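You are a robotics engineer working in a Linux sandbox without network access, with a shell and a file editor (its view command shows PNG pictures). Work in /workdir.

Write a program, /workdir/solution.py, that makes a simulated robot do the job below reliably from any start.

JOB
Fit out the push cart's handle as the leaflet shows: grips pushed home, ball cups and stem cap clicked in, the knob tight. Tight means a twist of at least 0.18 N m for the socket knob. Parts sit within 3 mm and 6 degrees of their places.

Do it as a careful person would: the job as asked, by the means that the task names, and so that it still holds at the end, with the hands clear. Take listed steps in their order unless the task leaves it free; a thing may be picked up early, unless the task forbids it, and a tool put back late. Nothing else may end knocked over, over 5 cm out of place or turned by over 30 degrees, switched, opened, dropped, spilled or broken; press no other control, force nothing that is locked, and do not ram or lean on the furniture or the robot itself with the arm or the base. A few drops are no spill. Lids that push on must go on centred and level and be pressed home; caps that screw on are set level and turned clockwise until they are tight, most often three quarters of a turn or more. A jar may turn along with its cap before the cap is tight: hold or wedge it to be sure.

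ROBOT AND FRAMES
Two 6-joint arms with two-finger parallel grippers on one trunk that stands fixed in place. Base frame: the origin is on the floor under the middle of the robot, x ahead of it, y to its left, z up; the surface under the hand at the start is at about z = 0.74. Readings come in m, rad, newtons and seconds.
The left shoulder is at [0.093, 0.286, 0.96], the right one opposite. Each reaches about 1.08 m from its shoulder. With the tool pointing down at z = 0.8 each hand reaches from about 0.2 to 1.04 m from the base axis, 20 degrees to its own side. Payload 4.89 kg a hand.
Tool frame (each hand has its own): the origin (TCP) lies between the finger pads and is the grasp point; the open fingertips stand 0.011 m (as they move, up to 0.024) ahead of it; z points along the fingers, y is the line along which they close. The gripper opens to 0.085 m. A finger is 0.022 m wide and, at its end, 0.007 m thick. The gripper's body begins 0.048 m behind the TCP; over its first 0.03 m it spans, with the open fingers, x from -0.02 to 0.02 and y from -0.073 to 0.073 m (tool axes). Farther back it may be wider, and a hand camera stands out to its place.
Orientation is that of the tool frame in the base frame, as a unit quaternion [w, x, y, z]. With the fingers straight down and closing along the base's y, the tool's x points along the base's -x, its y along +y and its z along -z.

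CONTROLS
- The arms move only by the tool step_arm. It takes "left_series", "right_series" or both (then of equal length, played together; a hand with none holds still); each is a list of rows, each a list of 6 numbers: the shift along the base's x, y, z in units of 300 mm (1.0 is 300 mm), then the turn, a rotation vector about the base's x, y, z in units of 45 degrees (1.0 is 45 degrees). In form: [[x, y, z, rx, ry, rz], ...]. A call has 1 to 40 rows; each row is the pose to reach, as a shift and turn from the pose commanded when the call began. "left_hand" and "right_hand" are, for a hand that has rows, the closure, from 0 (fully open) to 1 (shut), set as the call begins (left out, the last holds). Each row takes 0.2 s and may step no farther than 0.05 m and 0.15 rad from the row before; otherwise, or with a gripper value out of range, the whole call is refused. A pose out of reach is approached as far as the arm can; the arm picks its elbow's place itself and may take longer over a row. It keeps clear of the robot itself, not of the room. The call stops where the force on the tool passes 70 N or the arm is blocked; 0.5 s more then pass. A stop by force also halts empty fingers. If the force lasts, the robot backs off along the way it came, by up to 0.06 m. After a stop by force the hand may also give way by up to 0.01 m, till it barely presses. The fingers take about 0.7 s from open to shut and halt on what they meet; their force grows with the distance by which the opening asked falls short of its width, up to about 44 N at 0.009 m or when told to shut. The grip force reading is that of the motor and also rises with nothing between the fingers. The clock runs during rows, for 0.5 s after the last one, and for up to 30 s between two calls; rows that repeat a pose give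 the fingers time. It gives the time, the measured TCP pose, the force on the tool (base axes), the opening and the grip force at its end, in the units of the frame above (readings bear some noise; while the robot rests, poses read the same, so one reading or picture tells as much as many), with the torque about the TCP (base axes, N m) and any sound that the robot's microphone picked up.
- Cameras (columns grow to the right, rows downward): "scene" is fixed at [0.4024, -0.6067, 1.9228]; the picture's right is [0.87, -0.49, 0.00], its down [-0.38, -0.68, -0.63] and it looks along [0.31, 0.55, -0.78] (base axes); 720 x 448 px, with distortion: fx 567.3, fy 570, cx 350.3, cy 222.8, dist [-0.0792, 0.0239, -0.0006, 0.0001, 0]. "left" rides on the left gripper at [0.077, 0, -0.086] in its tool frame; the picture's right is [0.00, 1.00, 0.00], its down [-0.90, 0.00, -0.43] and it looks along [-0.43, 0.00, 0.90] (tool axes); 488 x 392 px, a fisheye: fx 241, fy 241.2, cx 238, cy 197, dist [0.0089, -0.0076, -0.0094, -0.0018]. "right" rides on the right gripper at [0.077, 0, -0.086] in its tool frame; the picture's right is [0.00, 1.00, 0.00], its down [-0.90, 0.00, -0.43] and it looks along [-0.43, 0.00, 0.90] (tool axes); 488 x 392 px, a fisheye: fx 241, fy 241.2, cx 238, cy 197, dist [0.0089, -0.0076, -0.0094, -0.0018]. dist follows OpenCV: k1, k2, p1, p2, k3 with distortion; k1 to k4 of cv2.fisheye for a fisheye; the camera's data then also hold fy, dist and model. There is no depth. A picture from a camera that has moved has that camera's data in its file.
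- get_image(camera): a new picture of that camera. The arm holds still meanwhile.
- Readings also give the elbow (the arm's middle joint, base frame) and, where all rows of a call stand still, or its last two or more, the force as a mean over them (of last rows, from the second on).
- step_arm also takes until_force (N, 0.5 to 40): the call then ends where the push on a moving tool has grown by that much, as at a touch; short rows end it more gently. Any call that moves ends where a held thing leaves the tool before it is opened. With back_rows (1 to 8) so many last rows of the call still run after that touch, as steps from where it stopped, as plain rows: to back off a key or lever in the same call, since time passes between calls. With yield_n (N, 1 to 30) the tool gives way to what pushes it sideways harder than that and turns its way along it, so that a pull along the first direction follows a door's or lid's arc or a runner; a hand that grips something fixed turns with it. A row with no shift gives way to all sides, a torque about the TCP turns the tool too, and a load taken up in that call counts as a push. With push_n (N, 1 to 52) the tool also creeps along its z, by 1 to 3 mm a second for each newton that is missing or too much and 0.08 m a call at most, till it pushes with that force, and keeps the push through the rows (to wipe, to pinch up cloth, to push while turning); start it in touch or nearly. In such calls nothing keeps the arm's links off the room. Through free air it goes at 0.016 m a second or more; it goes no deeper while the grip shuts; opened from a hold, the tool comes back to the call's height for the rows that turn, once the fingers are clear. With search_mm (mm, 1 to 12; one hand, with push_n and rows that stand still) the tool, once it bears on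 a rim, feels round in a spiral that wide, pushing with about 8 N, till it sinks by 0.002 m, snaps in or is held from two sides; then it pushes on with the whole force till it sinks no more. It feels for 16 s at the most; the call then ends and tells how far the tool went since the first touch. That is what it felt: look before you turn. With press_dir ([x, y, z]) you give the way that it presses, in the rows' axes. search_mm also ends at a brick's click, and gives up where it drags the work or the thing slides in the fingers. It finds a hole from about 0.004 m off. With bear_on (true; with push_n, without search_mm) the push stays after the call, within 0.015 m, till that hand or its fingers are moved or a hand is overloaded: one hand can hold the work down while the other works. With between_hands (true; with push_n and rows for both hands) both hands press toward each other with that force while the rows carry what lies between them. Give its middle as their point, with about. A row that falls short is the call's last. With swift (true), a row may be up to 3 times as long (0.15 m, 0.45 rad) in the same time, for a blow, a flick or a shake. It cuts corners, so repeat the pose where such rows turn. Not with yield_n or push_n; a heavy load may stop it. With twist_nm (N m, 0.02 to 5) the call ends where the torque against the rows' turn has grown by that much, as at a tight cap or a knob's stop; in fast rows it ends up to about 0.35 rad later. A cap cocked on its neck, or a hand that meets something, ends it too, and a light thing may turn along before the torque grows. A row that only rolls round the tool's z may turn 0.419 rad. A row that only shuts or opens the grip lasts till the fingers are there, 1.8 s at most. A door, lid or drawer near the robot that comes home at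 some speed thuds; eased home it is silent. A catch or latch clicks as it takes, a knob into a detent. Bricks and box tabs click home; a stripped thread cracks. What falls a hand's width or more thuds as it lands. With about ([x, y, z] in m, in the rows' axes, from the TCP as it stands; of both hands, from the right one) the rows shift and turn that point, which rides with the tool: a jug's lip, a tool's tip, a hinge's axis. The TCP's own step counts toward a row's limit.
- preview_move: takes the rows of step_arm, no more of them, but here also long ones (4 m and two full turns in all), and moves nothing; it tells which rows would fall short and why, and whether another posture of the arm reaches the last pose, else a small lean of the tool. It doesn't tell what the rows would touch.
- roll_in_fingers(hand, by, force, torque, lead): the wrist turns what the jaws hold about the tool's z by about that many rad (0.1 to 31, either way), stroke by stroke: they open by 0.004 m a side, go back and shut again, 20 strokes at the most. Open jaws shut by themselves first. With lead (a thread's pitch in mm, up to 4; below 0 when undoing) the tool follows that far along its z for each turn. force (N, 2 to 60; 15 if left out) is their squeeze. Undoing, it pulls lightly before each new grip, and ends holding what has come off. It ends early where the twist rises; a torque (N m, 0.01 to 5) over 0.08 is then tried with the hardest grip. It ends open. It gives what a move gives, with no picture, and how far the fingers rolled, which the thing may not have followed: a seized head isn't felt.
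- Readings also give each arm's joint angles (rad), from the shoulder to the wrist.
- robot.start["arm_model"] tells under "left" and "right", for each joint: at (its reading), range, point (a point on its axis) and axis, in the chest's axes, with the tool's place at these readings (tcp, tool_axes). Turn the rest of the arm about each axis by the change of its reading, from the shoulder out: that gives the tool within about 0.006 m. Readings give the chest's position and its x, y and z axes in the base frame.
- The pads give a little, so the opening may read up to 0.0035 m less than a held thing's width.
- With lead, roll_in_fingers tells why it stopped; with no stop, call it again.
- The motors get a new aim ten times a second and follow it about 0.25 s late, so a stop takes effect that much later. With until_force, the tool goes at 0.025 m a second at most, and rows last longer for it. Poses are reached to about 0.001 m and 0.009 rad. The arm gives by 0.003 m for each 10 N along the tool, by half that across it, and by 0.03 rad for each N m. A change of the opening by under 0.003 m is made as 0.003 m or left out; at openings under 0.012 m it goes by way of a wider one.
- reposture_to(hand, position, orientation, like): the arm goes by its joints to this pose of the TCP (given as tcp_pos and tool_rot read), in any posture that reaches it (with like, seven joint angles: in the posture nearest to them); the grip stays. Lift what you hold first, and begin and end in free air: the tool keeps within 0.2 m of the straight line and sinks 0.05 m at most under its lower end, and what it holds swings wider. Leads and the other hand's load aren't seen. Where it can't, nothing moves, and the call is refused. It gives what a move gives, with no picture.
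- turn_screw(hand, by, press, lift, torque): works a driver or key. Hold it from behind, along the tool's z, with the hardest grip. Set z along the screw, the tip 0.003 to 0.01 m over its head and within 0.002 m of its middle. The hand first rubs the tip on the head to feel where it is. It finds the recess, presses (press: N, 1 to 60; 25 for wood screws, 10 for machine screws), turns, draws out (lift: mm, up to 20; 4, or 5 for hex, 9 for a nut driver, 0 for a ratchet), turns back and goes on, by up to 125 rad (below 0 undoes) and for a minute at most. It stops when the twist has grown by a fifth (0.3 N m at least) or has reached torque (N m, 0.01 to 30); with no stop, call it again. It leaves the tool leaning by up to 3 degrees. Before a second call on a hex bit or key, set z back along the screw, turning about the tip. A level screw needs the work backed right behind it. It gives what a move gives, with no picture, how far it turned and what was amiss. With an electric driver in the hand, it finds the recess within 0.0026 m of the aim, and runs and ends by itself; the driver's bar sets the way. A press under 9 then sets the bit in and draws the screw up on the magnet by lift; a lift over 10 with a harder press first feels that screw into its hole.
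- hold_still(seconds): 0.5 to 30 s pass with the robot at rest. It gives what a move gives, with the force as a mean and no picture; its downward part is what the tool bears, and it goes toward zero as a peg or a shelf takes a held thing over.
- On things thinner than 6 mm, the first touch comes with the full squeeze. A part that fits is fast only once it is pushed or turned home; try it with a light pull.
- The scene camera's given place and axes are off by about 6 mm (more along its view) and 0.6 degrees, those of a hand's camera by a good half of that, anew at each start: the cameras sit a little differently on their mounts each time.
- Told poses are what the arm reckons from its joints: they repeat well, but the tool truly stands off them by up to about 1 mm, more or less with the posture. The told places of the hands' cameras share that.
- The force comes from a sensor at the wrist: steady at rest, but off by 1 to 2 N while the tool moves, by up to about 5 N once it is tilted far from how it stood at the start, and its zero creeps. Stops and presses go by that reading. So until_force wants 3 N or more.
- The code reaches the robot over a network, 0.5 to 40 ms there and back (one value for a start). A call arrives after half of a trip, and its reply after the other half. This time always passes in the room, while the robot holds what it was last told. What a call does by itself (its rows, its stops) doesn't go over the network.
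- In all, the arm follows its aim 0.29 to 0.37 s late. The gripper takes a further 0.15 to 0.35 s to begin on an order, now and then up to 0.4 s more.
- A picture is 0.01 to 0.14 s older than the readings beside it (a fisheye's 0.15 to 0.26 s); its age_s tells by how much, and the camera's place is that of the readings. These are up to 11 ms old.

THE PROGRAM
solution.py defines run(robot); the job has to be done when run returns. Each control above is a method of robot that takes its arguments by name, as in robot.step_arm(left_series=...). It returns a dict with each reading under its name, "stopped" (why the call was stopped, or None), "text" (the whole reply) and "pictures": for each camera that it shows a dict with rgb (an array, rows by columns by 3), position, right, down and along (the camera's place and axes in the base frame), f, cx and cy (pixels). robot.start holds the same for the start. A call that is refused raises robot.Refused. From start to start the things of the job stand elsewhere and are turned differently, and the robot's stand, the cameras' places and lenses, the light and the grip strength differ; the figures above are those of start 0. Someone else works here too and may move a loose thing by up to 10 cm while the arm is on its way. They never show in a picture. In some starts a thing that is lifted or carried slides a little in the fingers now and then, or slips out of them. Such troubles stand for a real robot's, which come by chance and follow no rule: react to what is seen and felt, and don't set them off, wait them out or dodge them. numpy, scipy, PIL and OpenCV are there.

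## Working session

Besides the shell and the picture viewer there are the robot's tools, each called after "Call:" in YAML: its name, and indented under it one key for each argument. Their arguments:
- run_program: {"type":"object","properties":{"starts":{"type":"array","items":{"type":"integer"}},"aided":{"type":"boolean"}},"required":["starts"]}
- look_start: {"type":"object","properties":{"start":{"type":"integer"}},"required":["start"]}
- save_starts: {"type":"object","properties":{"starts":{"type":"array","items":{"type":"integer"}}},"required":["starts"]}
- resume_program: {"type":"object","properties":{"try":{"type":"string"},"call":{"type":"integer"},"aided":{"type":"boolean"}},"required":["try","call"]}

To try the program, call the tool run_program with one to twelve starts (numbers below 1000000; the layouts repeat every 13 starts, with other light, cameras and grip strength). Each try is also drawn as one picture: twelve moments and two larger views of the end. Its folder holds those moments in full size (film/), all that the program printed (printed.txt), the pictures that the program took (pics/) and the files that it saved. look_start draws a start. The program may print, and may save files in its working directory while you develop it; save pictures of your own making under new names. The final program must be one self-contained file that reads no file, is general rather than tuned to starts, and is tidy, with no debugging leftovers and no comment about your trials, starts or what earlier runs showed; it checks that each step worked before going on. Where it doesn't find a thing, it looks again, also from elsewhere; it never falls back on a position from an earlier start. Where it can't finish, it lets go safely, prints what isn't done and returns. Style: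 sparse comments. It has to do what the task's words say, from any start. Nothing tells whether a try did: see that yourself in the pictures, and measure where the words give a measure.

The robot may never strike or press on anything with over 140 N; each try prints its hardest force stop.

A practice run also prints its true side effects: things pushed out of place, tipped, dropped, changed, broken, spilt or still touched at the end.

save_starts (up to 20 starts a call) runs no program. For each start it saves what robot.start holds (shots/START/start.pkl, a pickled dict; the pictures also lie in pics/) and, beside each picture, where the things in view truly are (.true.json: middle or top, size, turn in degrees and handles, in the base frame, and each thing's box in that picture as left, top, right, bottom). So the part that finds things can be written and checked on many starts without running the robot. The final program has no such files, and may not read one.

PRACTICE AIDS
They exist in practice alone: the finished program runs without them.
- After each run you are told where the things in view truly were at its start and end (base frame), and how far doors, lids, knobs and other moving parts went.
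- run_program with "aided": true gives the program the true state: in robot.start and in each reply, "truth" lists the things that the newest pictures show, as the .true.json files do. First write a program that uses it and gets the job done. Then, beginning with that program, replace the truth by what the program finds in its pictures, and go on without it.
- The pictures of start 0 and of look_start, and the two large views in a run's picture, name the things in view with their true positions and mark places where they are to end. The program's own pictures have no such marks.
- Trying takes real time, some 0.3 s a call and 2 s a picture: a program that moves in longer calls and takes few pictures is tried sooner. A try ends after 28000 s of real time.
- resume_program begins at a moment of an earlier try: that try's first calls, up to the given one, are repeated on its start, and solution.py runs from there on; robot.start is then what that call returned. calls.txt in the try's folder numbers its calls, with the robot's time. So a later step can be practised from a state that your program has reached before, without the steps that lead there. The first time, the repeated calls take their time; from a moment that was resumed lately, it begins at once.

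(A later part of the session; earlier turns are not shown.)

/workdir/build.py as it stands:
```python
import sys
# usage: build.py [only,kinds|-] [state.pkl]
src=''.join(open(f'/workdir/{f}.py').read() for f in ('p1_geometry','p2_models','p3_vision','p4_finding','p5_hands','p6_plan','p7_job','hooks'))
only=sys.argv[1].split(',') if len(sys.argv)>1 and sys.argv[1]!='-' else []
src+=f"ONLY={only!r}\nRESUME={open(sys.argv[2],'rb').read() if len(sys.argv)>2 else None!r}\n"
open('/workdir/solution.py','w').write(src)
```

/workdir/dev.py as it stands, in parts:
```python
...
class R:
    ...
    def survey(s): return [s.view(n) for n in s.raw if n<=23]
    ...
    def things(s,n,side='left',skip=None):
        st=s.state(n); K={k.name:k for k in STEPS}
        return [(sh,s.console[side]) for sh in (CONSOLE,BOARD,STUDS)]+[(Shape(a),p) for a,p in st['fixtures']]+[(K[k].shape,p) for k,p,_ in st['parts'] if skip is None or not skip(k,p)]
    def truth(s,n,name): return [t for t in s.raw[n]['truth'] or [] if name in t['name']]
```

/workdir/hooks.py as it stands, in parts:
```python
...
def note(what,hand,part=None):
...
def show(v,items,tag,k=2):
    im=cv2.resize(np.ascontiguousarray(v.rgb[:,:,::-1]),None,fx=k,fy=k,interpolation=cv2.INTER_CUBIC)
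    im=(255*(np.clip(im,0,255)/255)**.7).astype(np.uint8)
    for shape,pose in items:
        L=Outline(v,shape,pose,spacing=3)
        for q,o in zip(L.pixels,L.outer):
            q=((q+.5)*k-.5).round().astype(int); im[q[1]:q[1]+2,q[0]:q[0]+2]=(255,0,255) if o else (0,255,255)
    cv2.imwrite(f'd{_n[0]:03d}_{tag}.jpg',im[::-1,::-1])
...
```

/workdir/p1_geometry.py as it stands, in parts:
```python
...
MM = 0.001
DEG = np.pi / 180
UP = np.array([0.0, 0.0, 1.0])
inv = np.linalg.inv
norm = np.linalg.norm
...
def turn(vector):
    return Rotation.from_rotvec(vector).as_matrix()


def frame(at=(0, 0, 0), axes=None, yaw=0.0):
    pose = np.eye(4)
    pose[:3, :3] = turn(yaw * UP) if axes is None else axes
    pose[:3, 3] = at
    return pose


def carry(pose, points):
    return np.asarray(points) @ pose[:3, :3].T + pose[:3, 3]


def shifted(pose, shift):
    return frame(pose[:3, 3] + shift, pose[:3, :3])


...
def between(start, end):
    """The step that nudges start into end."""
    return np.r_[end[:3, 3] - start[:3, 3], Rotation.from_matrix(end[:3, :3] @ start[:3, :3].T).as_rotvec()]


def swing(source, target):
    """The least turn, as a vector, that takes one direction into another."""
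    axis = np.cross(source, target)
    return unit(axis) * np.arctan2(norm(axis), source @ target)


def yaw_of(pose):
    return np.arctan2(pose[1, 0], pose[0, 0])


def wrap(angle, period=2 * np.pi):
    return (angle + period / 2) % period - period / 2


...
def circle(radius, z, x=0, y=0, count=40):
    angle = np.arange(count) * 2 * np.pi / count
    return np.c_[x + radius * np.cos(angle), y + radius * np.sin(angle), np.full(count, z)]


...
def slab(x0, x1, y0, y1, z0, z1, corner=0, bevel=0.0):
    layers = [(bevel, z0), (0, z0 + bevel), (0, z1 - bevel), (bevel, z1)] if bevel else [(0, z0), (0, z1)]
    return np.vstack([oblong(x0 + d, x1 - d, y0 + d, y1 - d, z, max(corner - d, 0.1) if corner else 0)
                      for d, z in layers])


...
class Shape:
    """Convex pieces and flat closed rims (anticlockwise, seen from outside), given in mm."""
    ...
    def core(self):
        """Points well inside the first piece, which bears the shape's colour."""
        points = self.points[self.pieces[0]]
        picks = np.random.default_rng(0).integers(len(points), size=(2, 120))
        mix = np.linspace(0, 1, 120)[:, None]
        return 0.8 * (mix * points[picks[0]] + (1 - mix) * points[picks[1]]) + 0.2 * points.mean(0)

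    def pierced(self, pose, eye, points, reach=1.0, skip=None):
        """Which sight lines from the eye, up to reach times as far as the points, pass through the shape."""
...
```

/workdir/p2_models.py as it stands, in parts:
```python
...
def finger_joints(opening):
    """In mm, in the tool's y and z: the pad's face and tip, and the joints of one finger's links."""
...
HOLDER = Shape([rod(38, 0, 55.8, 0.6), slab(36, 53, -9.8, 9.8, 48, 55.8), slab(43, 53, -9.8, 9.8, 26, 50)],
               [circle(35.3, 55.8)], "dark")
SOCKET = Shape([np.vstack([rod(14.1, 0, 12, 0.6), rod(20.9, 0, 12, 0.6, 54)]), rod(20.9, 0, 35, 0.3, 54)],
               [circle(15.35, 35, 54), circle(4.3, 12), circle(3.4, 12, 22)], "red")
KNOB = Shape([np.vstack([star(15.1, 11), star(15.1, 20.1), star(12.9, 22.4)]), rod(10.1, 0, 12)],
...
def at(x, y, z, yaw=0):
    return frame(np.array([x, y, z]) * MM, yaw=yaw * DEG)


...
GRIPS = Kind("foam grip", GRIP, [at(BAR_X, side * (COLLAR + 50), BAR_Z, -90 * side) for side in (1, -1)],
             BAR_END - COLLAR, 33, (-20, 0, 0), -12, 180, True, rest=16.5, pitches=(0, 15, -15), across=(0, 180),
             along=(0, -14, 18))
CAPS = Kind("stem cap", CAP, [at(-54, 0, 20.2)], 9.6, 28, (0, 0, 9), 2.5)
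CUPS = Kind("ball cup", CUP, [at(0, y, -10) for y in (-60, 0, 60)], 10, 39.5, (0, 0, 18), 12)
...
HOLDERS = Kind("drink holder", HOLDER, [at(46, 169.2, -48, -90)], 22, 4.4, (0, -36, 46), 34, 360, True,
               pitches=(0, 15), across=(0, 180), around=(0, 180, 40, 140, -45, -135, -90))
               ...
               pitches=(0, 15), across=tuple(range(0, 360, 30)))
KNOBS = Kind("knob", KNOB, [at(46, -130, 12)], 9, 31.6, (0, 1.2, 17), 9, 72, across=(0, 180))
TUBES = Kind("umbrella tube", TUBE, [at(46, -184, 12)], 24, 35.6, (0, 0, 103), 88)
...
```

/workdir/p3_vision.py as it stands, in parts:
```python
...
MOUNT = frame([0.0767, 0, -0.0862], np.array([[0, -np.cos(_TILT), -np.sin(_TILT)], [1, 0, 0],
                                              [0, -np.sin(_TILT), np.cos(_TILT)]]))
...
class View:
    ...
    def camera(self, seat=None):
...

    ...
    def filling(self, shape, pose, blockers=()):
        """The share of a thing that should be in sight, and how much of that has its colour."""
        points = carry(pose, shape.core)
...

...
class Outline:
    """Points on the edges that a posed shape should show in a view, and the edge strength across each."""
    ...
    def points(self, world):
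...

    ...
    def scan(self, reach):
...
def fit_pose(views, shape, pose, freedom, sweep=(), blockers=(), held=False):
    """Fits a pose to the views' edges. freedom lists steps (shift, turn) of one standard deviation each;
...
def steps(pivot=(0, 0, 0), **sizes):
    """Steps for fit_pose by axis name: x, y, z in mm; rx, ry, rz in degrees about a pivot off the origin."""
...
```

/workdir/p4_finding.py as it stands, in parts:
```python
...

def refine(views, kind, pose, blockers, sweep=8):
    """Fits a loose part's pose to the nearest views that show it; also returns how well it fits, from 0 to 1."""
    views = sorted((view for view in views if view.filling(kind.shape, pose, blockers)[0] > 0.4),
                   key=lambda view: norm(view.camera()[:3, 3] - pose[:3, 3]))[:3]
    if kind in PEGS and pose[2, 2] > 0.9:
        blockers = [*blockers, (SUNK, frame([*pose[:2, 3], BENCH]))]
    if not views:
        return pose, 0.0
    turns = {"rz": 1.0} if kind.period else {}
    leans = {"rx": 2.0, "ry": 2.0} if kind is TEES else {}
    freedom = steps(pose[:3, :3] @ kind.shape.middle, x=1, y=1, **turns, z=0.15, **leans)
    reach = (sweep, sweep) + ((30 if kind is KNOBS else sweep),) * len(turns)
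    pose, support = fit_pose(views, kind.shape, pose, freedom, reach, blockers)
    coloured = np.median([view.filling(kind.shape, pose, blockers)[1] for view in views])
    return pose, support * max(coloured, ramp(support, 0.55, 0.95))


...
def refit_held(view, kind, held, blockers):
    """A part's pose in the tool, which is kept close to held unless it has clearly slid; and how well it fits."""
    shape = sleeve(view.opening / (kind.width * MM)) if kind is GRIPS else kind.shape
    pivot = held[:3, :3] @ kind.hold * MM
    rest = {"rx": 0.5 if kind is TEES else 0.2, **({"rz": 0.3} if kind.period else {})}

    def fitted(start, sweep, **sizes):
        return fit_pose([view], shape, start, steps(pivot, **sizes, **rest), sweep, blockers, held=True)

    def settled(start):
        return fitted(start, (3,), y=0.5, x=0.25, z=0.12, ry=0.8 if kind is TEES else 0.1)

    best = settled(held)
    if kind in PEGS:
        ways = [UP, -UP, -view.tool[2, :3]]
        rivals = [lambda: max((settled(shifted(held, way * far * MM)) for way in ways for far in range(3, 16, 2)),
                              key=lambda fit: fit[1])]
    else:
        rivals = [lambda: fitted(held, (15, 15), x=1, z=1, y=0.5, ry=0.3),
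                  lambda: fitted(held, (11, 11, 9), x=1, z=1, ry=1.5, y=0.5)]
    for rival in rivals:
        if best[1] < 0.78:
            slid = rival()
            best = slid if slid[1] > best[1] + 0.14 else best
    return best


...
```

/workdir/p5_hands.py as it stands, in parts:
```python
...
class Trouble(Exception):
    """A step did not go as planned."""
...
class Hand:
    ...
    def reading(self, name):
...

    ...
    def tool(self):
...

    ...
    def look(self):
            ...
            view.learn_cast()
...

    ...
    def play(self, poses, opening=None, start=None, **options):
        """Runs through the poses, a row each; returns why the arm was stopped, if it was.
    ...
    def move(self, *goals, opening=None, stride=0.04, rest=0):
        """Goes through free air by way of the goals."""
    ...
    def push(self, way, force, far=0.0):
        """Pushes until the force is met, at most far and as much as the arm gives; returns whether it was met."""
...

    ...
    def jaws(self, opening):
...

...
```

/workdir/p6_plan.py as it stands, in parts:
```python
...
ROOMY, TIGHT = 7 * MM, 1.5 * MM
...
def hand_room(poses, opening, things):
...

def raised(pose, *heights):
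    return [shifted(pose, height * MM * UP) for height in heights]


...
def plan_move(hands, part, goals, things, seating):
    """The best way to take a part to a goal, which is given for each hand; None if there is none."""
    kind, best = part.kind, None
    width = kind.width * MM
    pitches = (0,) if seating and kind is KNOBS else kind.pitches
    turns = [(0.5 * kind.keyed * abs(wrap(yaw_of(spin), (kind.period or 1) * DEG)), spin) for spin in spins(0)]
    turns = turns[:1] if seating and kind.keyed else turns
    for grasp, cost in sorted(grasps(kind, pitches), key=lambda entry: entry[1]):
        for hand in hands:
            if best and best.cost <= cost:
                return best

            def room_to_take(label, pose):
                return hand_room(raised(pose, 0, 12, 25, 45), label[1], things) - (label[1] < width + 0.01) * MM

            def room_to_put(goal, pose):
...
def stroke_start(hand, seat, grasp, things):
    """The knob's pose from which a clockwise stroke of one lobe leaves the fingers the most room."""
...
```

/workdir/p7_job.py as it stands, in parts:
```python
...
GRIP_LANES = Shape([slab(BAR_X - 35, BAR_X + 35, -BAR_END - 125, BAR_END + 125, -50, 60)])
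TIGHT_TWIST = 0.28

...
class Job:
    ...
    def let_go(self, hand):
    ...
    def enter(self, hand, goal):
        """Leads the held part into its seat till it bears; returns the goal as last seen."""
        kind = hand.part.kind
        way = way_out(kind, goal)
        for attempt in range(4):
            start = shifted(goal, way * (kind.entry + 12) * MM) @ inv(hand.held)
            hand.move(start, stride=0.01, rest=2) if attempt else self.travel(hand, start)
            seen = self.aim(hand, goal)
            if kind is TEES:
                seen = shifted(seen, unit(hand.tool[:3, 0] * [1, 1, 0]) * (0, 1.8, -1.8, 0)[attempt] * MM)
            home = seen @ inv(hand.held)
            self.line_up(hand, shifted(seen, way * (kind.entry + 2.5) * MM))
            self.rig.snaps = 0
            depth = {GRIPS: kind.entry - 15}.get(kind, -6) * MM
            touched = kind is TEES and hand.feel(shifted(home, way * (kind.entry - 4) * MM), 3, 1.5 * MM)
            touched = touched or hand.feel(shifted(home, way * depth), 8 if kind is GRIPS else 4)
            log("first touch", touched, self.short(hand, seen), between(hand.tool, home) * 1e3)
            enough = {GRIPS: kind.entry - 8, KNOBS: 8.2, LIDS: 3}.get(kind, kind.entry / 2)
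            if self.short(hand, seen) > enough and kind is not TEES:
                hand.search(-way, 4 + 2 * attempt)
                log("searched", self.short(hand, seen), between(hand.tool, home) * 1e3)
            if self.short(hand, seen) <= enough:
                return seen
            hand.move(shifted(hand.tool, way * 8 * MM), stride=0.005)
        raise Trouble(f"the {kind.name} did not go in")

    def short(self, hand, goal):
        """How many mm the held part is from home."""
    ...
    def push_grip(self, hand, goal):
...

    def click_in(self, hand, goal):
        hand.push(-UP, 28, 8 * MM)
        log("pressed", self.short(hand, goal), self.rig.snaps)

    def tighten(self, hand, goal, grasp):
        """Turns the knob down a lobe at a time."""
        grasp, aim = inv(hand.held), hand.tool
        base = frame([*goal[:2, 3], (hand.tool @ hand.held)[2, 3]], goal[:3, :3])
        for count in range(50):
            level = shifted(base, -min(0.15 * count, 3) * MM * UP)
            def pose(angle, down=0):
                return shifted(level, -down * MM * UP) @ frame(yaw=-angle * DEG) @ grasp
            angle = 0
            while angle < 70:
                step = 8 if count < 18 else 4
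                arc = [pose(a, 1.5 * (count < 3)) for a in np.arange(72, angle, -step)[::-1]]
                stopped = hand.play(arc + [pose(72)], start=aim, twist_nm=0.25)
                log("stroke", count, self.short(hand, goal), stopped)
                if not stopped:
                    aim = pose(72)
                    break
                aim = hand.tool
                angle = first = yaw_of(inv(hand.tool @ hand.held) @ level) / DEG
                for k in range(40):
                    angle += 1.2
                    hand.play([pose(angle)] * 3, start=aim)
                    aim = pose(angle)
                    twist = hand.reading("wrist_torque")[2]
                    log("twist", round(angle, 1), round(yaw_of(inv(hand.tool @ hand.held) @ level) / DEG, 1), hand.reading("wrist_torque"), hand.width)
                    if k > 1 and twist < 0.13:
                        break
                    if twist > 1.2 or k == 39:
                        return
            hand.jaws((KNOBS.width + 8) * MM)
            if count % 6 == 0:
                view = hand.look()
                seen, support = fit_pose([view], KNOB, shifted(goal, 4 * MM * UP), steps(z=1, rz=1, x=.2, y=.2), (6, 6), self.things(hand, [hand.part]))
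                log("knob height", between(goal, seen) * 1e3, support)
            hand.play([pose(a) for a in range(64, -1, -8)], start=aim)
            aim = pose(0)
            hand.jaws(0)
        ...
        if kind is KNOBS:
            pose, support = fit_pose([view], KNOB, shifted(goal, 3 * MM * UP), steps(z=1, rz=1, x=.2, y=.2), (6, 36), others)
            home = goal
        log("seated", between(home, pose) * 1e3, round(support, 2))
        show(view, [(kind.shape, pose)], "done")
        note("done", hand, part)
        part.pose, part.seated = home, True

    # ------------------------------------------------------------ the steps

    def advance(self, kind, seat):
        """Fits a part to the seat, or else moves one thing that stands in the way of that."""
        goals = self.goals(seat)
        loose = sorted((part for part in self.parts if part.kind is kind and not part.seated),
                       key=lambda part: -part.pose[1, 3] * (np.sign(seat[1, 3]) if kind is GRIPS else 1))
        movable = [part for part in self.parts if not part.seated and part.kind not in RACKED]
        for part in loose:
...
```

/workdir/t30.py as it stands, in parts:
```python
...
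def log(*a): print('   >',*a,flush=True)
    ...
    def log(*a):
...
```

View /workdir/v/a.png

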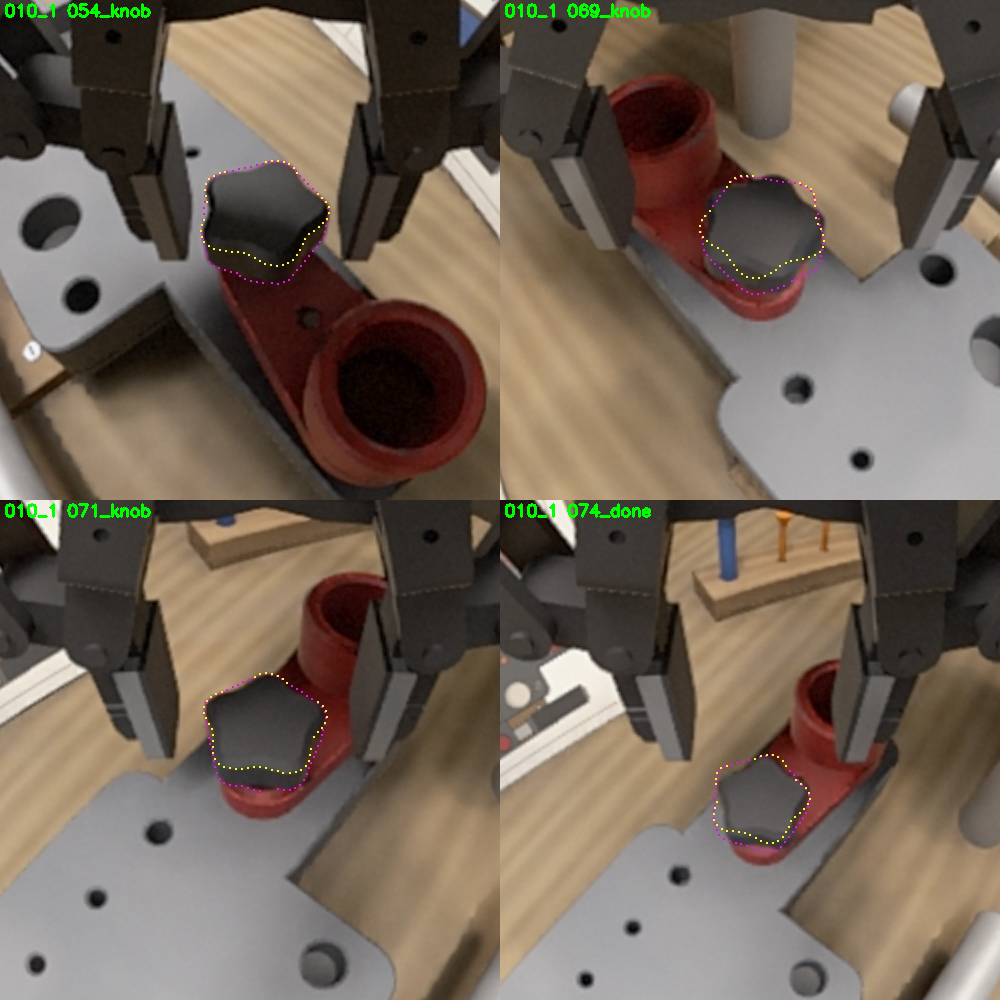

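Call:
run_program:
  starts: [2,5,7]
  aided: true

```text
start 2: the program ran to its end; ended at 369 s after 206 calls; force stops 0; side effects: none; picture: runs/011_start2/film.png
truly, at the start (base frame, m): foam grip middle [0.659, 0.149, 0.756], turned -90.0 degrees; foam grip middle [0.701, -0.045, 0.756], turned -68.0 degrees; golf ball middle [1.005, 0.506, 0.77], turned -124.0 degrees; golf ball middle [0.972, 0.459, 0.77], turned -124.0 degrees; golf ball middle [0.939, 0.411, 0.77], turned -124.0 degrees; golf tee middle [0.913, -0.153, 0.772], turned -87.0 degrees; golf tee middle [0.915, -0.189, 0.772], turned -87.0 degrees; golf tee middle [0.916, -0.225, 0.772], turned -87.0 degrees; score pencil middle [0.917, -0.261, 0.789], turned -87.0 degrees; club brush middle [0.909, -0.111, 0.793], turned -87.0 degrees; console lid middle [0.709, 0.476, 0.752], turned -74.0 degrees; drink holder middle [0.756, 0.323, 0.768], turned -65.0 degrees; umbrella socket middle [0.824, -0.211, 0.758], turned -75.0 degrees; umbrella tube middle [0.734, -0.228, 0.795], turned -70.0 degrees; stem cap middle [0.718, 0.22, 0.747], turned -65.0 degrees; ball cup middle [0.803, 0.51, 0.751], turned -120.0 degrees
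truly, at the end (base frame, m): foam grip middle [0.659, 0.149, 0.756], turned -90.0 degrees; foam grip middle [0.701, -0.045, 0.756], turned -68.0 degrees; golf ball middle [1.005, 0.506, 0.77], turned -124.0 degrees; golf ball middle [0.972, 0.459, 0.77], turned -124.0 degrees; golf ball middle [0.939, 0.411, 0.77], turned -124.0 degrees; golf tee middle [0.913, -0.153, 0.772], turned -87.0 degrees; golf tee middle [0.915, -0.189, 0.772], turned -87.0 degrees; golf tee middle [0.916, -0.225, 0.772], turned -87.0 degrees; score pencil middle [0.917, -0.261, 0.789], turned -87.0 degrees; club brush middle [0.909, -0.111, 0.793], turned -87.0 degrees; console lid middle [0.709, 0.476, 0.752], turned -74.0 degrees; drink holder middle [0.756, 0.323, 0.768], turned -65.0 degrees; umbrella socket middle [0.855, -0.071, 0.808], turned -90.0 degrees; umbrella tube middle [0.734, -0.228, 0.795], turned -70.0 degrees; stem cap middle [0.718, 0.22, 0.747], turned -65.0 degrees; ball cup middle [0.803, 0.51, 0.751], turned -120.0 degrees

start 5: the program ran to its end; ended at 378 s after 208 calls; force stops 0; side effects: none; picture: runs/011_start5/film.png
truly, at the start (base frame, m): foam grip middle [0.79, 0.268, 0.756], turned -81.0 degrees; foam grip middle [0.663, 0.036, 0.756], turned -119.0 degrees; golf ball middle [0.915, 0.417, 0.77], turned -90.0 degrees; golf ball middle [0.915, 0.359, 0.77], turned -90.0 degrees; golf ball middle [0.915, 0.301, 0.77], turned -90.0 degrees; golf tee middle [0.988, -0.104, 0.772], turned -118.0 degrees; golf tee middle [0.971, -0.136, 0.772], turned -118.0 degrees; golf tee middle [0.954, -0.167, 0.772], turned -118.0 degrees; score pencil middle [0.936, -0.198, 0.789], turned -118.0 degrees; club brush middle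 [1.007, -0.066, 0.793], turned -118.0 degrees; console lid middle [0.773, 0.442, 0.752], turned -99.0 degrees; drink holder middle [0.677, 0.441, 0.768], turned -104.0 degrees; umbrella socket middle [0.848, -0.191, 0.758], turned -73.0 degrees; umbrella tube middle [0.7, -0.279, 0.795], turned -84.0 degrees; stem cap middle [0.705, 0.303, 0.747], turned -123.0 degrees; ball cup middle [0.87, 0.492, 0.751], turned -61.0 degrees
truly, at the end (base frame, m): foam grip middle [0.79, 0.268, 0.756], turned -81.0 degrees; foam grip middle [0.663, 0.036, 0.756], turned -119.0 degrees; golf ball middle [0.915, 0.417, 0.77], turned -90.0 degrees; golf ball middle [0.915, 0.359, 0.77], turned -90.0 degrees; golf ball middle [0.915, 0.301, 0.77], turned -90.0 degrees; golf tee middle [0.988, -0.104, 0.772], turned -118.0 degrees; golf tee middle [0.971, -0.136, 0.772], turned -118.0 degrees; golf tee middle [0.954, -0.167, 0.772], turned -118.0 degrees; score pencil middle [0.936, -0.198, 0.789], turned -118.0 degrees; club brush middle [1.007, -0.066, 0.793], turned -118.0 degrees; console lid middle [0.773, 0.442, 0.752], turned -99.0 degrees; drink holder middle [0.677, 0.441, 0.768], turned -104.0 degrees; umbrella socket middle [0.855, -0.071, 0.808], turned -90.0 degrees; umbrella tube middle [0.7, -0.279, 0.795], turned -84.0 degrees; stem cap middle [0.705, 0.303, 0.747], turned -123.0 degrees; ball cup middle [0.87, 0.492, 0.751], turned -61.0 degrees

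start 7: the program ran to its end; ended at 378 s after 205 calls; force stops 0; side effects: none; picture: runs/011_start7/film.png
truly, at the start (base frame, m): foam grip middle [0.64, 0.141, 0.756], turned -83.0 degrees; foam grip middle [0.695, -0.06, 0.756], turned -81.0 degrees; golf ball middle [0.932, 0.476, 0.77], turned -98.0 degrees; golf ball middle [0.923, 0.419, 0.77], turned -98.0 degrees; golf ball middle [0.914, 0.362, 0.77], turned -98.0 degrees; golf tee middle [0.932, -0.126, 0.772], turned -92.0 degrees; golf tee middle [0.931, -0.162, 0.772], turned -92.0 degrees; golf tee middle [0.929, -0.198, 0.772], turned -92.0 degrees; score pencil middle [0.927, -0.233, 0.789], turned -92.0 degrees; club brush middle [0.932, -0.084, 0.793], turned -92.0 degrees; console lid middle [0.76, 0.489, 0.752], turned -84.0 degrees; drink holder middle [0.765, 0.34, 0.768], turned -84.0 degrees; umbrella socket middle [0.852, -0.15, 0.758], turned -93.0 degrees; umbrella tube middle [0.756, -0.159, 0.795], turned -87.0 degrees; stem cap middle [0.657, 0.267, 0.747], turned -75.0 degrees; ball cup middle [0.835, 0.502, 0.751], turned -98.0 degrees
truly, at the end (base frame, m): foam grip middle [0.64, 0.141, 0.756], turned -83.0 degrees; foam grip middle [0.695, -0.06, 0.756], turned -81.0 degrees; golf ball middle [0.932, 0.476, 0.77], turned -98.0 degrees; golf ball middle [0.923, 0.419, 0.77], turned -98.0 degrees; golf ball middle [0.914, 0.362, 0.77], turned -98.0 degrees; golf tee middle [0.932, -0.126, 0.772], turned -92.0 degrees; golf tee middle [0.931, -0.162, 0.772], turned -92.0 degrees; golf tee middle [0.929, -0.198, 0.772], turned -92.0 degrees; score pencil middle [0.927, -0.233, 0.789], turned -92.0 degrees; club brush middle [0.932, -0.084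, 0.793], turned -92.0 degrees; console lid middle [0.76, 0.489, 0.752], turned -84.0 degrees; drink holder middle [0.765, 0.34, 0.768], turned -84.0 degrees; umbrella socket middle [0.856, -0.07, 0.808], turned -88.0 degrees; umbrella tube middle [0.756, -0.159, 0.795], turned -87.0 degrees; stem cap middle [0.657, 0.267, 0.747], turned -75.0 degrees; ball cup middle [0.835, 0.502, 0.751], turned -98.0 degrees
```

```bash
cd /workdir; for s in 2 5 7; do echo "== $s"; grep -E "knob height|seated|heard|first touch" runs/011_start$s/log.txt | cut -c1-100; grep -E "twist_nm" runs/011_start$s/log.txt | sed -E 's/.*M \[[^,]*,[^,]*, ([^]]*)\].*/\1/' | tr '\n' ' '; echo; grep -E "> stroke.*stopped|> twist" runs/011_start$s/log.txt | sed -E 's/ +> twist ([-0-9.]+) ([-0-9.]+) \[[^,]*,[^,]*, ([^]]*)\].*/\2:\3/; s/\(right hand.*//' | tr '\n' ' '; echo; done
```

```text
== 2
   > first touch True 0.95 [-0.12 -0.06 -1.05  1.89 -3.61  0.4 ]
   > seated [  0.36  -0.24   0.01 -19.17  -6.14  -0.  ] 0.86
   > first touch True 7.97 [ 0.34  0.33 -7.97  0.24 -2.86  4.09]
   > knob height [ 0.09 -0.03  7.8  -0.    0.    4.26] 0.7785714285714286
   > knob height [  0.12  -0.1    6.1    0.    -0.   -16.41] 0.7883211678832117
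   > knob height [  0.06  -0.04   4.75  -0.    -0.   -29.3 ] 0.7571428571428571
   > knob height [ -0.01   0.05   3.05   0.    -0.   -25.61] 0.7898550724637681
   > knob height [  0.07  -0.05   1.86  -0.     0.   -35.71] 0.7769784172661871
   > seated [  0.15  -0.11   1.17   0.     0.   528.85] 0.74
0.05 0.02 0.04 0.02 -0.01 0.05 0.04 0.03 0.03 0.03 0.02 0.03 0.03 0.03 0.04 0.06 0.05 0.05 0.03 0.03 0.02 0.02 0.02 0.03 0.03 0.07 -0.21 
   > stroke 26 3.77 stopped in row 4  12.1:0.14 13.3:0.21 14.5:0.24 15.7:0.25 16.7:0.29 17.8:0.2 19.1:0.29 20.2:0.26 21.7:0.35 22.6:0.37 23.7:0.45 25.3:0.29 26.1:0.31 27.5:0.35 28.6:0.5 29.9:0.54 30.6:0.45 32.0:0.59 33.3:0.56 34.5:0.58 35.6:0.46 36.8:0.55 38.0:0.62 39.3:0.58 40.4:0.56 41.4:0.6 42.5:0.67 43.6:0.66 45.1:0.63 46.2:0.51 47.5:0.5 48.9:0.63 50.2:0.57 51.1:0.47 52.5:0.54 53.9:0.43 54.8:0.46 56.2:0.56 57.4:0.33 58.5:0.25 
== 5
   > first touch True 18.93 [ -0.01  -0.29 -18.84  -1.72  -1.84  -3.24]
   | the right tool went since the first touch: [-0.0003, -0.0016, -0.008]
   > seated [ 0.19 -0.74  0.02  1.63 -4.84 -0.  ] 0.85
   > first touch True 7.39 [ 0.35 -0.   -7.39  2.72  0.81  0.01]
   > knob height [ 0.02 -0.01  7.39  0.    0.    2.99] 0.8409090909090909
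   > knob height [-0.04  0.06  6.06  0.    0.    1.81] 0.8333333333333334
   > knob height [ 0.06 -0.08  4.33  0.    0.   -0.85] 0.8854961832061069
   > knob height [ 0.05 -0.04  3.19 -0.   -0.    6.45] 0.8549618320610687
   > knob height [-0.    0.01  1.3  -0.   -0.   18.6 ] 0.9083969465648855
   > seated [ -0.03  -0.    -2.47  -0.     0.   113.48] 0.34
0.01 0.03 0.0 0.01 0.04 0.03 0.01 0.03 0.03 0.03 0.02 0.04 0.02 0.01 0.01 0.02 0.02 0.0 -0.01 0.02 0.02 0.02 0.02 -0.03 0.0 0.05 -0.24 
   > stroke 26 3.6 stopped in row 4  14.2:0.11 14.8:0.19 16.1:0.21 17.2:0.21 18.5:0.29 19.7:0.28 20.7:0.28 21.9:0.36 23.1:0.3 24.3:0.31 25.7:0.41 26.6:0.41 27.9:0.43 28.9:0.47 30.3:0.46 31.3:0.46 32.6:0.6 33.9:0.48 35.0:0.57 36.1:0.33 37.5:0.46 38.6:0.43 39.7:0.49 40.9:0.4 42.3:0.38 43.5:0.34 44.5:0.45 45.9:0.39 47.2:0.36 48.3:0.46 49.5:0.42 50.6:0.32 52.1:0.38 53.3:0.19 54.4:0.28 55.6:0.31 56.7:0.23 58.0:0.23 59.3:0.34 60.5:0.29 
== 7
   > first touch True 8.9 [-0.46  0.49 -8.92  0.39 -1.92 -2.93]
   > seated [ 1.64 -0.16  0.08 -7.54  2.36  0.  ] 0.75
   > first touch True 8.1 [ 0.21  0.61 -8.1   5.1  -1.7  -5.79]
   > knob height [ 0.02 -0.01  7.36  0.    0.    0.49] 0.8321167883211679
   > knob height [  0.26  -0.16   6.04   0.    -0.   -24.66] 0.8175182481751825
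   > knob height [  0.04  -0.03   4.4    0.     0.   -13.61] 0.8029197080291971
   > knob height [ 0.09 -0.05  2.92 -0.    0.   -3.14] 0.8321167883211679
   > knob height [ 0.06 -0.03  1.47  0.   -0.   13.96] 0.8467153284671532
   > seated [ -0.03   0.    -2.71   0.     0.   207.56] 0.4
0.04 0.03 0.04 0.06 0.05 0.05 0.05 0.05 0.04 0.03 0.05 0.02 0.03 0.06 0.04 0.04 0.03 0.05 0.06 0.05 0.05 0.06 0.04 0.04 0.04 0.1 -0.23 
   > stroke 26 6.15 stopped in row 5  14.1:0.23 15.3:0.22 16.4:0.26 17.6:0.25 18.6:0.29 19.5:0.32 21.1:0.35 22.1:0.34 23.4:0.46 24.4:0.42 25.7:0.4 26.9:0.44 27.9:0.48 29.2:0.49 30.3:0.48 31.6:0.54 32.9:0.53 34.0:0.68 35.0:0.52 36.3:0.62 37.6:0.4 38.8:0.49 40.0:0.5 41.2:0.55 42.6:0.45 43.4:0.46 44.7:0.48 46.0:0.48 47.3:0.48 48.2:0.43 49.6:0.47 51.1:0.43 51.9:0.42 53.3:0.28 54.6:0.37 55.8:0.39 56.9:0.37 58.2:0.28 59.3:0.4 60.4:0.41 
```

```bash
cd /workdir && cat > t33.py <<'E'
from dev import *
HOOK=Shape([slab(37,53,-9.7,9.7,53,56)],colour="grey")
def hook_scores(views,pose,blockers):
    out=[]
    for a in range(0,360,4):
        p=pose@frame(yaw=a*DEG); s=0
        for v in views:
            L=Outline(v,HOOK,p,blockers)
            keep=norm((L.points(carry(p,HOOK.points))-p[:3,3])[:,:2],axis=1)>.040
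            if keep.sum():
                L.scan(1); m=L.merit[:,abs(L.span)<1.1].max(1)
                s+=m[keep].sum()/max(L.total,1)
        out.append(s/len(views))
    return np.array(out)
for d in sorted(glob.glob('/workdir/runs/0[01][0189]_start*/state023.pkl')):
    r=R(d.split('/')[3].replace('_start','_')); 
    pose=[p for k,p,_ in r.states[0]['parts'] if 'holder' in k][0]
    th=r.things(0,skip=lambda k,p:'holder' in k)
    V=sorted((v for v in r.survey() if v.filling(HOLDER,pose,th)[0]>.4),key=lambda v:norm(v.camera()[:3,3]-pose[:3,3]))[:3]
    t=time.time(); s=hook_scores(V,pose,th); k=s.argmax()
    tr=[x for n in r.raw if n<=23 for x in r.truth(n,'holder')][0]
    far=abs(wrap((np.arange(90)-k)*4,360))>25
    print(r.run,len(V),'old',round(yaw_of(pose)/DEG),'new',round(wrap(yaw_of(pose)/DEG+4*k,360)),'true',tr['yaw'],s[k].round(2),s[far].max().round(2),round(time.time()-t,1))
E
python3 t33.py
```

```text
Traceback (most recent call last):
  File "/workdir/t33.py", line 16, in <module>
    r=R(d.split('/')[3].replace('_start','_'));
  File "/workdir/dev.py", line 57, in __init__
    s.notes=pickle.load(open(s.dir+'/notes.pkl','rb')); s.console=dict(zip(('left','right'),st['console'])); s._v={}
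                        ~~~~^^^^^^^^^^^^^^^^^^^^^^^^^
FileNotFoundError: [Errno 2] No such file or directory: '/workdir/runs/008_start0/notes.pkl'
```

```bash
cd /workdir && sed -i "s#0\[01\]\[0189\]_start#0[01][019]_start#" t33.py && python3 t33.py
```

```text
009_start0 3 old -79 new -79 true -78.0 0.42 0.12 0.5
009_start1 2 old -90 new -90 true -89.0 0.4 0.09 0.3
009_start2 3 old -65 new -65 true -65.0 0.41 0.09 0.5
009_start3 2 old -106 new -106 true -105.0 0.43 0.09 0.3
009_start5 2 old -105 new -105 true -104.0 0.42 0.12 0.3
009_start7 3 old 157 new -83 true -84.0 0.43 0.13 0.5
010_start1 2 old -90 new -90 true -89.0 0.39 0.09 0.3
010_start2 3 old -65 new -65 true -65.0 0.4 0.09 0.5
010_start5 2 old -105 new -105 true -104.0 0.42 0.12 0.3
010_start7 3 old -84 new -84 true -84.0 0.43 0.13 0.5
011_start2 3 old -65 new -65 true -65.0 0.42 0.09 0.5
011_start5 2 old -105 new -105 true -104.0 0.42 0.12 0.3
011_start7 3 old 163 new -85 true -84.0 0.43 0.13 0.5
```

```bash
cd /workdir && python3 - <<'E'
s=open('p2_models.py').read()
s=s.replace('''               [circle(35.3, 55.8)], "dark")
''','''               [circle(35.3, 55.8)], "dark")
HOOK = Shape([slab(37, 53, -9.7, 9.7, 53, 56)], [], "grey")
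''')
s=s.replace('[at(46, -130, 12)], 9, 31.6','[at(46, -130, 13)], 8, 31.6')
open('p2_models.py','w').write(s)

s=open('p4_finding.py').read()
s=s.replace('''def refine(views''','''def turned_to_hook(views, pose, blockers):
    """The drink holder's pose, turned to where the views show its hook; and how clearly they do."""
    def merit(view, turned):
        line = Outline(view, HOOK, turned, blockers)
        free = norm((line.points(carry(turned, HOOK.points)) - turned[:3, 3])[:, :2], axis=1) > 40 * MM
        return line.scan(1).merit[free][:, abs(line.span) < 1.1].max(1).sum() / line.total if free.any() else 0.0

    poses = [pose @ frame(yaw=angle * DEG) for angle in range(0, 360, 4)]
    merits = [np.mean([merit(view, turned) for view in views]) for turned in poses]
    return poses[np.argmax(merits)], max(merits)


def refine(views''')
s=s.replace('''    coloured = np.median''','''    if kind is HOLDERS:
        turned, merit = turned_to_hook(views, pose, blockers)
        if merit > 0.2:
            pose, support = fit_pose(views, kind.shape, turned, freedom, (1, 1, 3), blockers)
    coloured = np.median''')
s=s.replace('''        rivals = [lambda: fitted(held, (15, 15), x=1, z=1, y=0.5, ry=0.3),
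                  lambda: fitted(held, (11, 11, 9), x=1, z=1, ry=1.5, y=0.5)]
''','''        rivals = [lambda: fitted(held, (15, 2), z=1, y=0.5, x=0.2, ry=0.1),
                  lambda: fitted(held, (11, 11, 9), x=1, z=1, ry=1.5, y=0.5)]
''')
open('p4_finding.py','w').write(s)

s=open('p6_plan.py').read()
s=s.replace('''def raised(''','''def hidden(shape, pose, tool, things):
    """The share of a shape that the things hide from the camera of a hand."""
    points, eye = carry(pose, shape.core[::4]), (tool @ MOUNT)[:3, 3]
    return np.any([other.pierced(place, eye, points) for other, place in things], 0).mean()


def raised(''')
s=s.replace('''                return hand_room(raised(pose, 0, 12, 25, 45), label[1], things) - (label[1] < width + 0.01) * MM
''','''                room = hand_room(raised(pose, 0, 12, 25, 45), label[1], things) - (label[1] < width + 0.01) * MM
                return min(room, 2 * TIGHT) if hidden(kind.shape, part.pose, *raised(pose, 35), upstanding) > 0.3 else room
''')
s=s.replace('''    width = kind.width * MM
    pitches''','''    width = kind.width * MM
    upstanding = [(shape, pose) for shape, pose in things if shape.colour]
    pitches''')
open('p6_plan.py','w').write(s)

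s=open('p7_job.py').read()
a=s.index("    def click_in"); b=s.index("    # ------------------------------------------------------------ the steps")
s=s[:a]+'''    def click_in(self, hand, goal):
        hand.push(-UP, 28, 8 * MM)
        log("pressed", self.short(hand, goal), self.rig.snaps)

    def press_home(self, hand, kind, goal):
        """Presses on a part's top with the fingertips."""
        opening = 26 * MM if kind is CUPS else 0
        top = carry(goal, kind.shape.points)[:, 2].max() + finger_joints(opening)[1] * MM
        pose = frame([*goal[:2, 3], top], turn(swing(hand.tool[:3, 2], -UP)) @ hand.tool[:3, :3])
        hand.move(*raised(pose, 14), opening=opening, stride=0.01, rest=3)
        hand.push(-UP, 28, 16 * MM)
        log("fingertips", (hand.tool[2, 3] - top) / MM, self.rig.snaps)
        hand.move(*raised(pose, 35), stride=0.02, rest=2)

    def tighten(self, hand, goal):
        """Turns the knob down a lobe at a time, and the last of the way by degrees."""
        grasp, aim = inv(hand.held), hand.tool
        start = frame([*goal[:2, 3], (hand.tool @ hand.held)[2, 3]], goal[:3, :3])
        idle = hand.reading("wrist_torque")[2]

        def pose(angle, down=0.0):
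            return shifted(start, -(min(0.15 * stroke, 3) + down) * MM * UP) @ frame(yaw=-angle * DEG) @ grasp

        for stroke in range(45):
            angle = 0
            while angle < 70:
                arc = [pose(a, 1.5 * (stroke < 3)) for a in np.arange(72, angle, -6)[::-1]]
                stopped = hand.play(arc + [pose(72)], start=aim, twist_nm=0.25)
                aim, angle = (hand.tool, yaw_of(grasp @ inv(hand.tool) @ start) / DEG) if stopped else (pose(72), 72)
                twists = []
                while stopped and (len(twists) < 3 or twists[-1] > 0.11) and len(twists) < 20:
                    angle += 1.2
                    hand.play([pose(angle)] * 3, start=aim)
                    aim = pose(angle)
                    twists.append(hand.reading("wrist_torque")[2] - idle)
                    log("twist", stroke, round(angle, 1), round(twists[-1], 2))
                    if sum(twists[-2:]) / 2 > TIGHT_TWIST:
                        return
            hand.jaws((KNOBS.width + 8) * MM)
            idle = (idle + hand.reading("wrist_torque")[2]) / 2
            hand.play([pose(a) for a in np.linspace(angle, 0, 12)[1:]], start=aim)
            aim = pose(0)
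            hand.jaws(0)
            if abs(hand.width / MM - KNOBS.width) > 2.5:
                raise Trouble("the knob came off its stud")
        raise Trouble("the knob did not get tight")

    def seat(self, part, plan):
        hand, kind = plan.hand, part.kind
        goal = plan.goal
        if kind is KNOBS:
            goal = stroke_start(hand, goal, plan.grasp, self.things(hand, [part]))
        goal = self.enter(hand, goal)
        if kind is GRIPS:
            self.push_grip(hand, goal)
        elif kind in (CAPS, CUPS):
            self.click_in(hand, goal)
        elif kind is KNOBS:
            self.tighten(hand, goal)
            goal = frame(goal[:3, 3], (hand.tool @ hand.held)[:3, :3])
        self.let_go(hand)
        if kind in (CAPS, CUPS) and not self.rig.snaps:
            self.press_home(hand, kind, goal)
        view = hand.look()
        others = self.things(hand, [part])
        pose, support = fit_pose([view], kind.shape, goal, steps(x=0.5, y=0.5, z=0.3, rx=1, ry=1), (2, 2), others)
        log("seated", between(goal, pose) * 1e3, round(support, 2))
        show(view, [(kind.shape, pose)], "done")
        note("done", hand, part)
        part.pose, part.seated = goal, True

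'''+s[b:]
s=s.replace("TIGHT_TWIST = 0.28","TIGHT_TWIST = 0.3")
s=s.replace("KNOBS: 8.2,","KNOBS: 7.4,")
open('p7_job.py','w').write(s)
E
python3 build.py && python3 t30.py 009_1 2>&1 | tail -25; rm -f log.txt
```

```text
## 009_1 19
   > ===== foam grip left 1.6 3.15
   > ===== aside umbrella tube right [ 0.8098 -0.2633  0.74  ] 15.0
   > ===== ball cup left 3.7 2.45
      stroke room [np.float64(1.6), np.float64(7.4), np.float64(10.9), np.float64(6.9), np.float64(1.2), np.float64(3.5), np.float64(2.3)] -60
   time 12 unseated []
```

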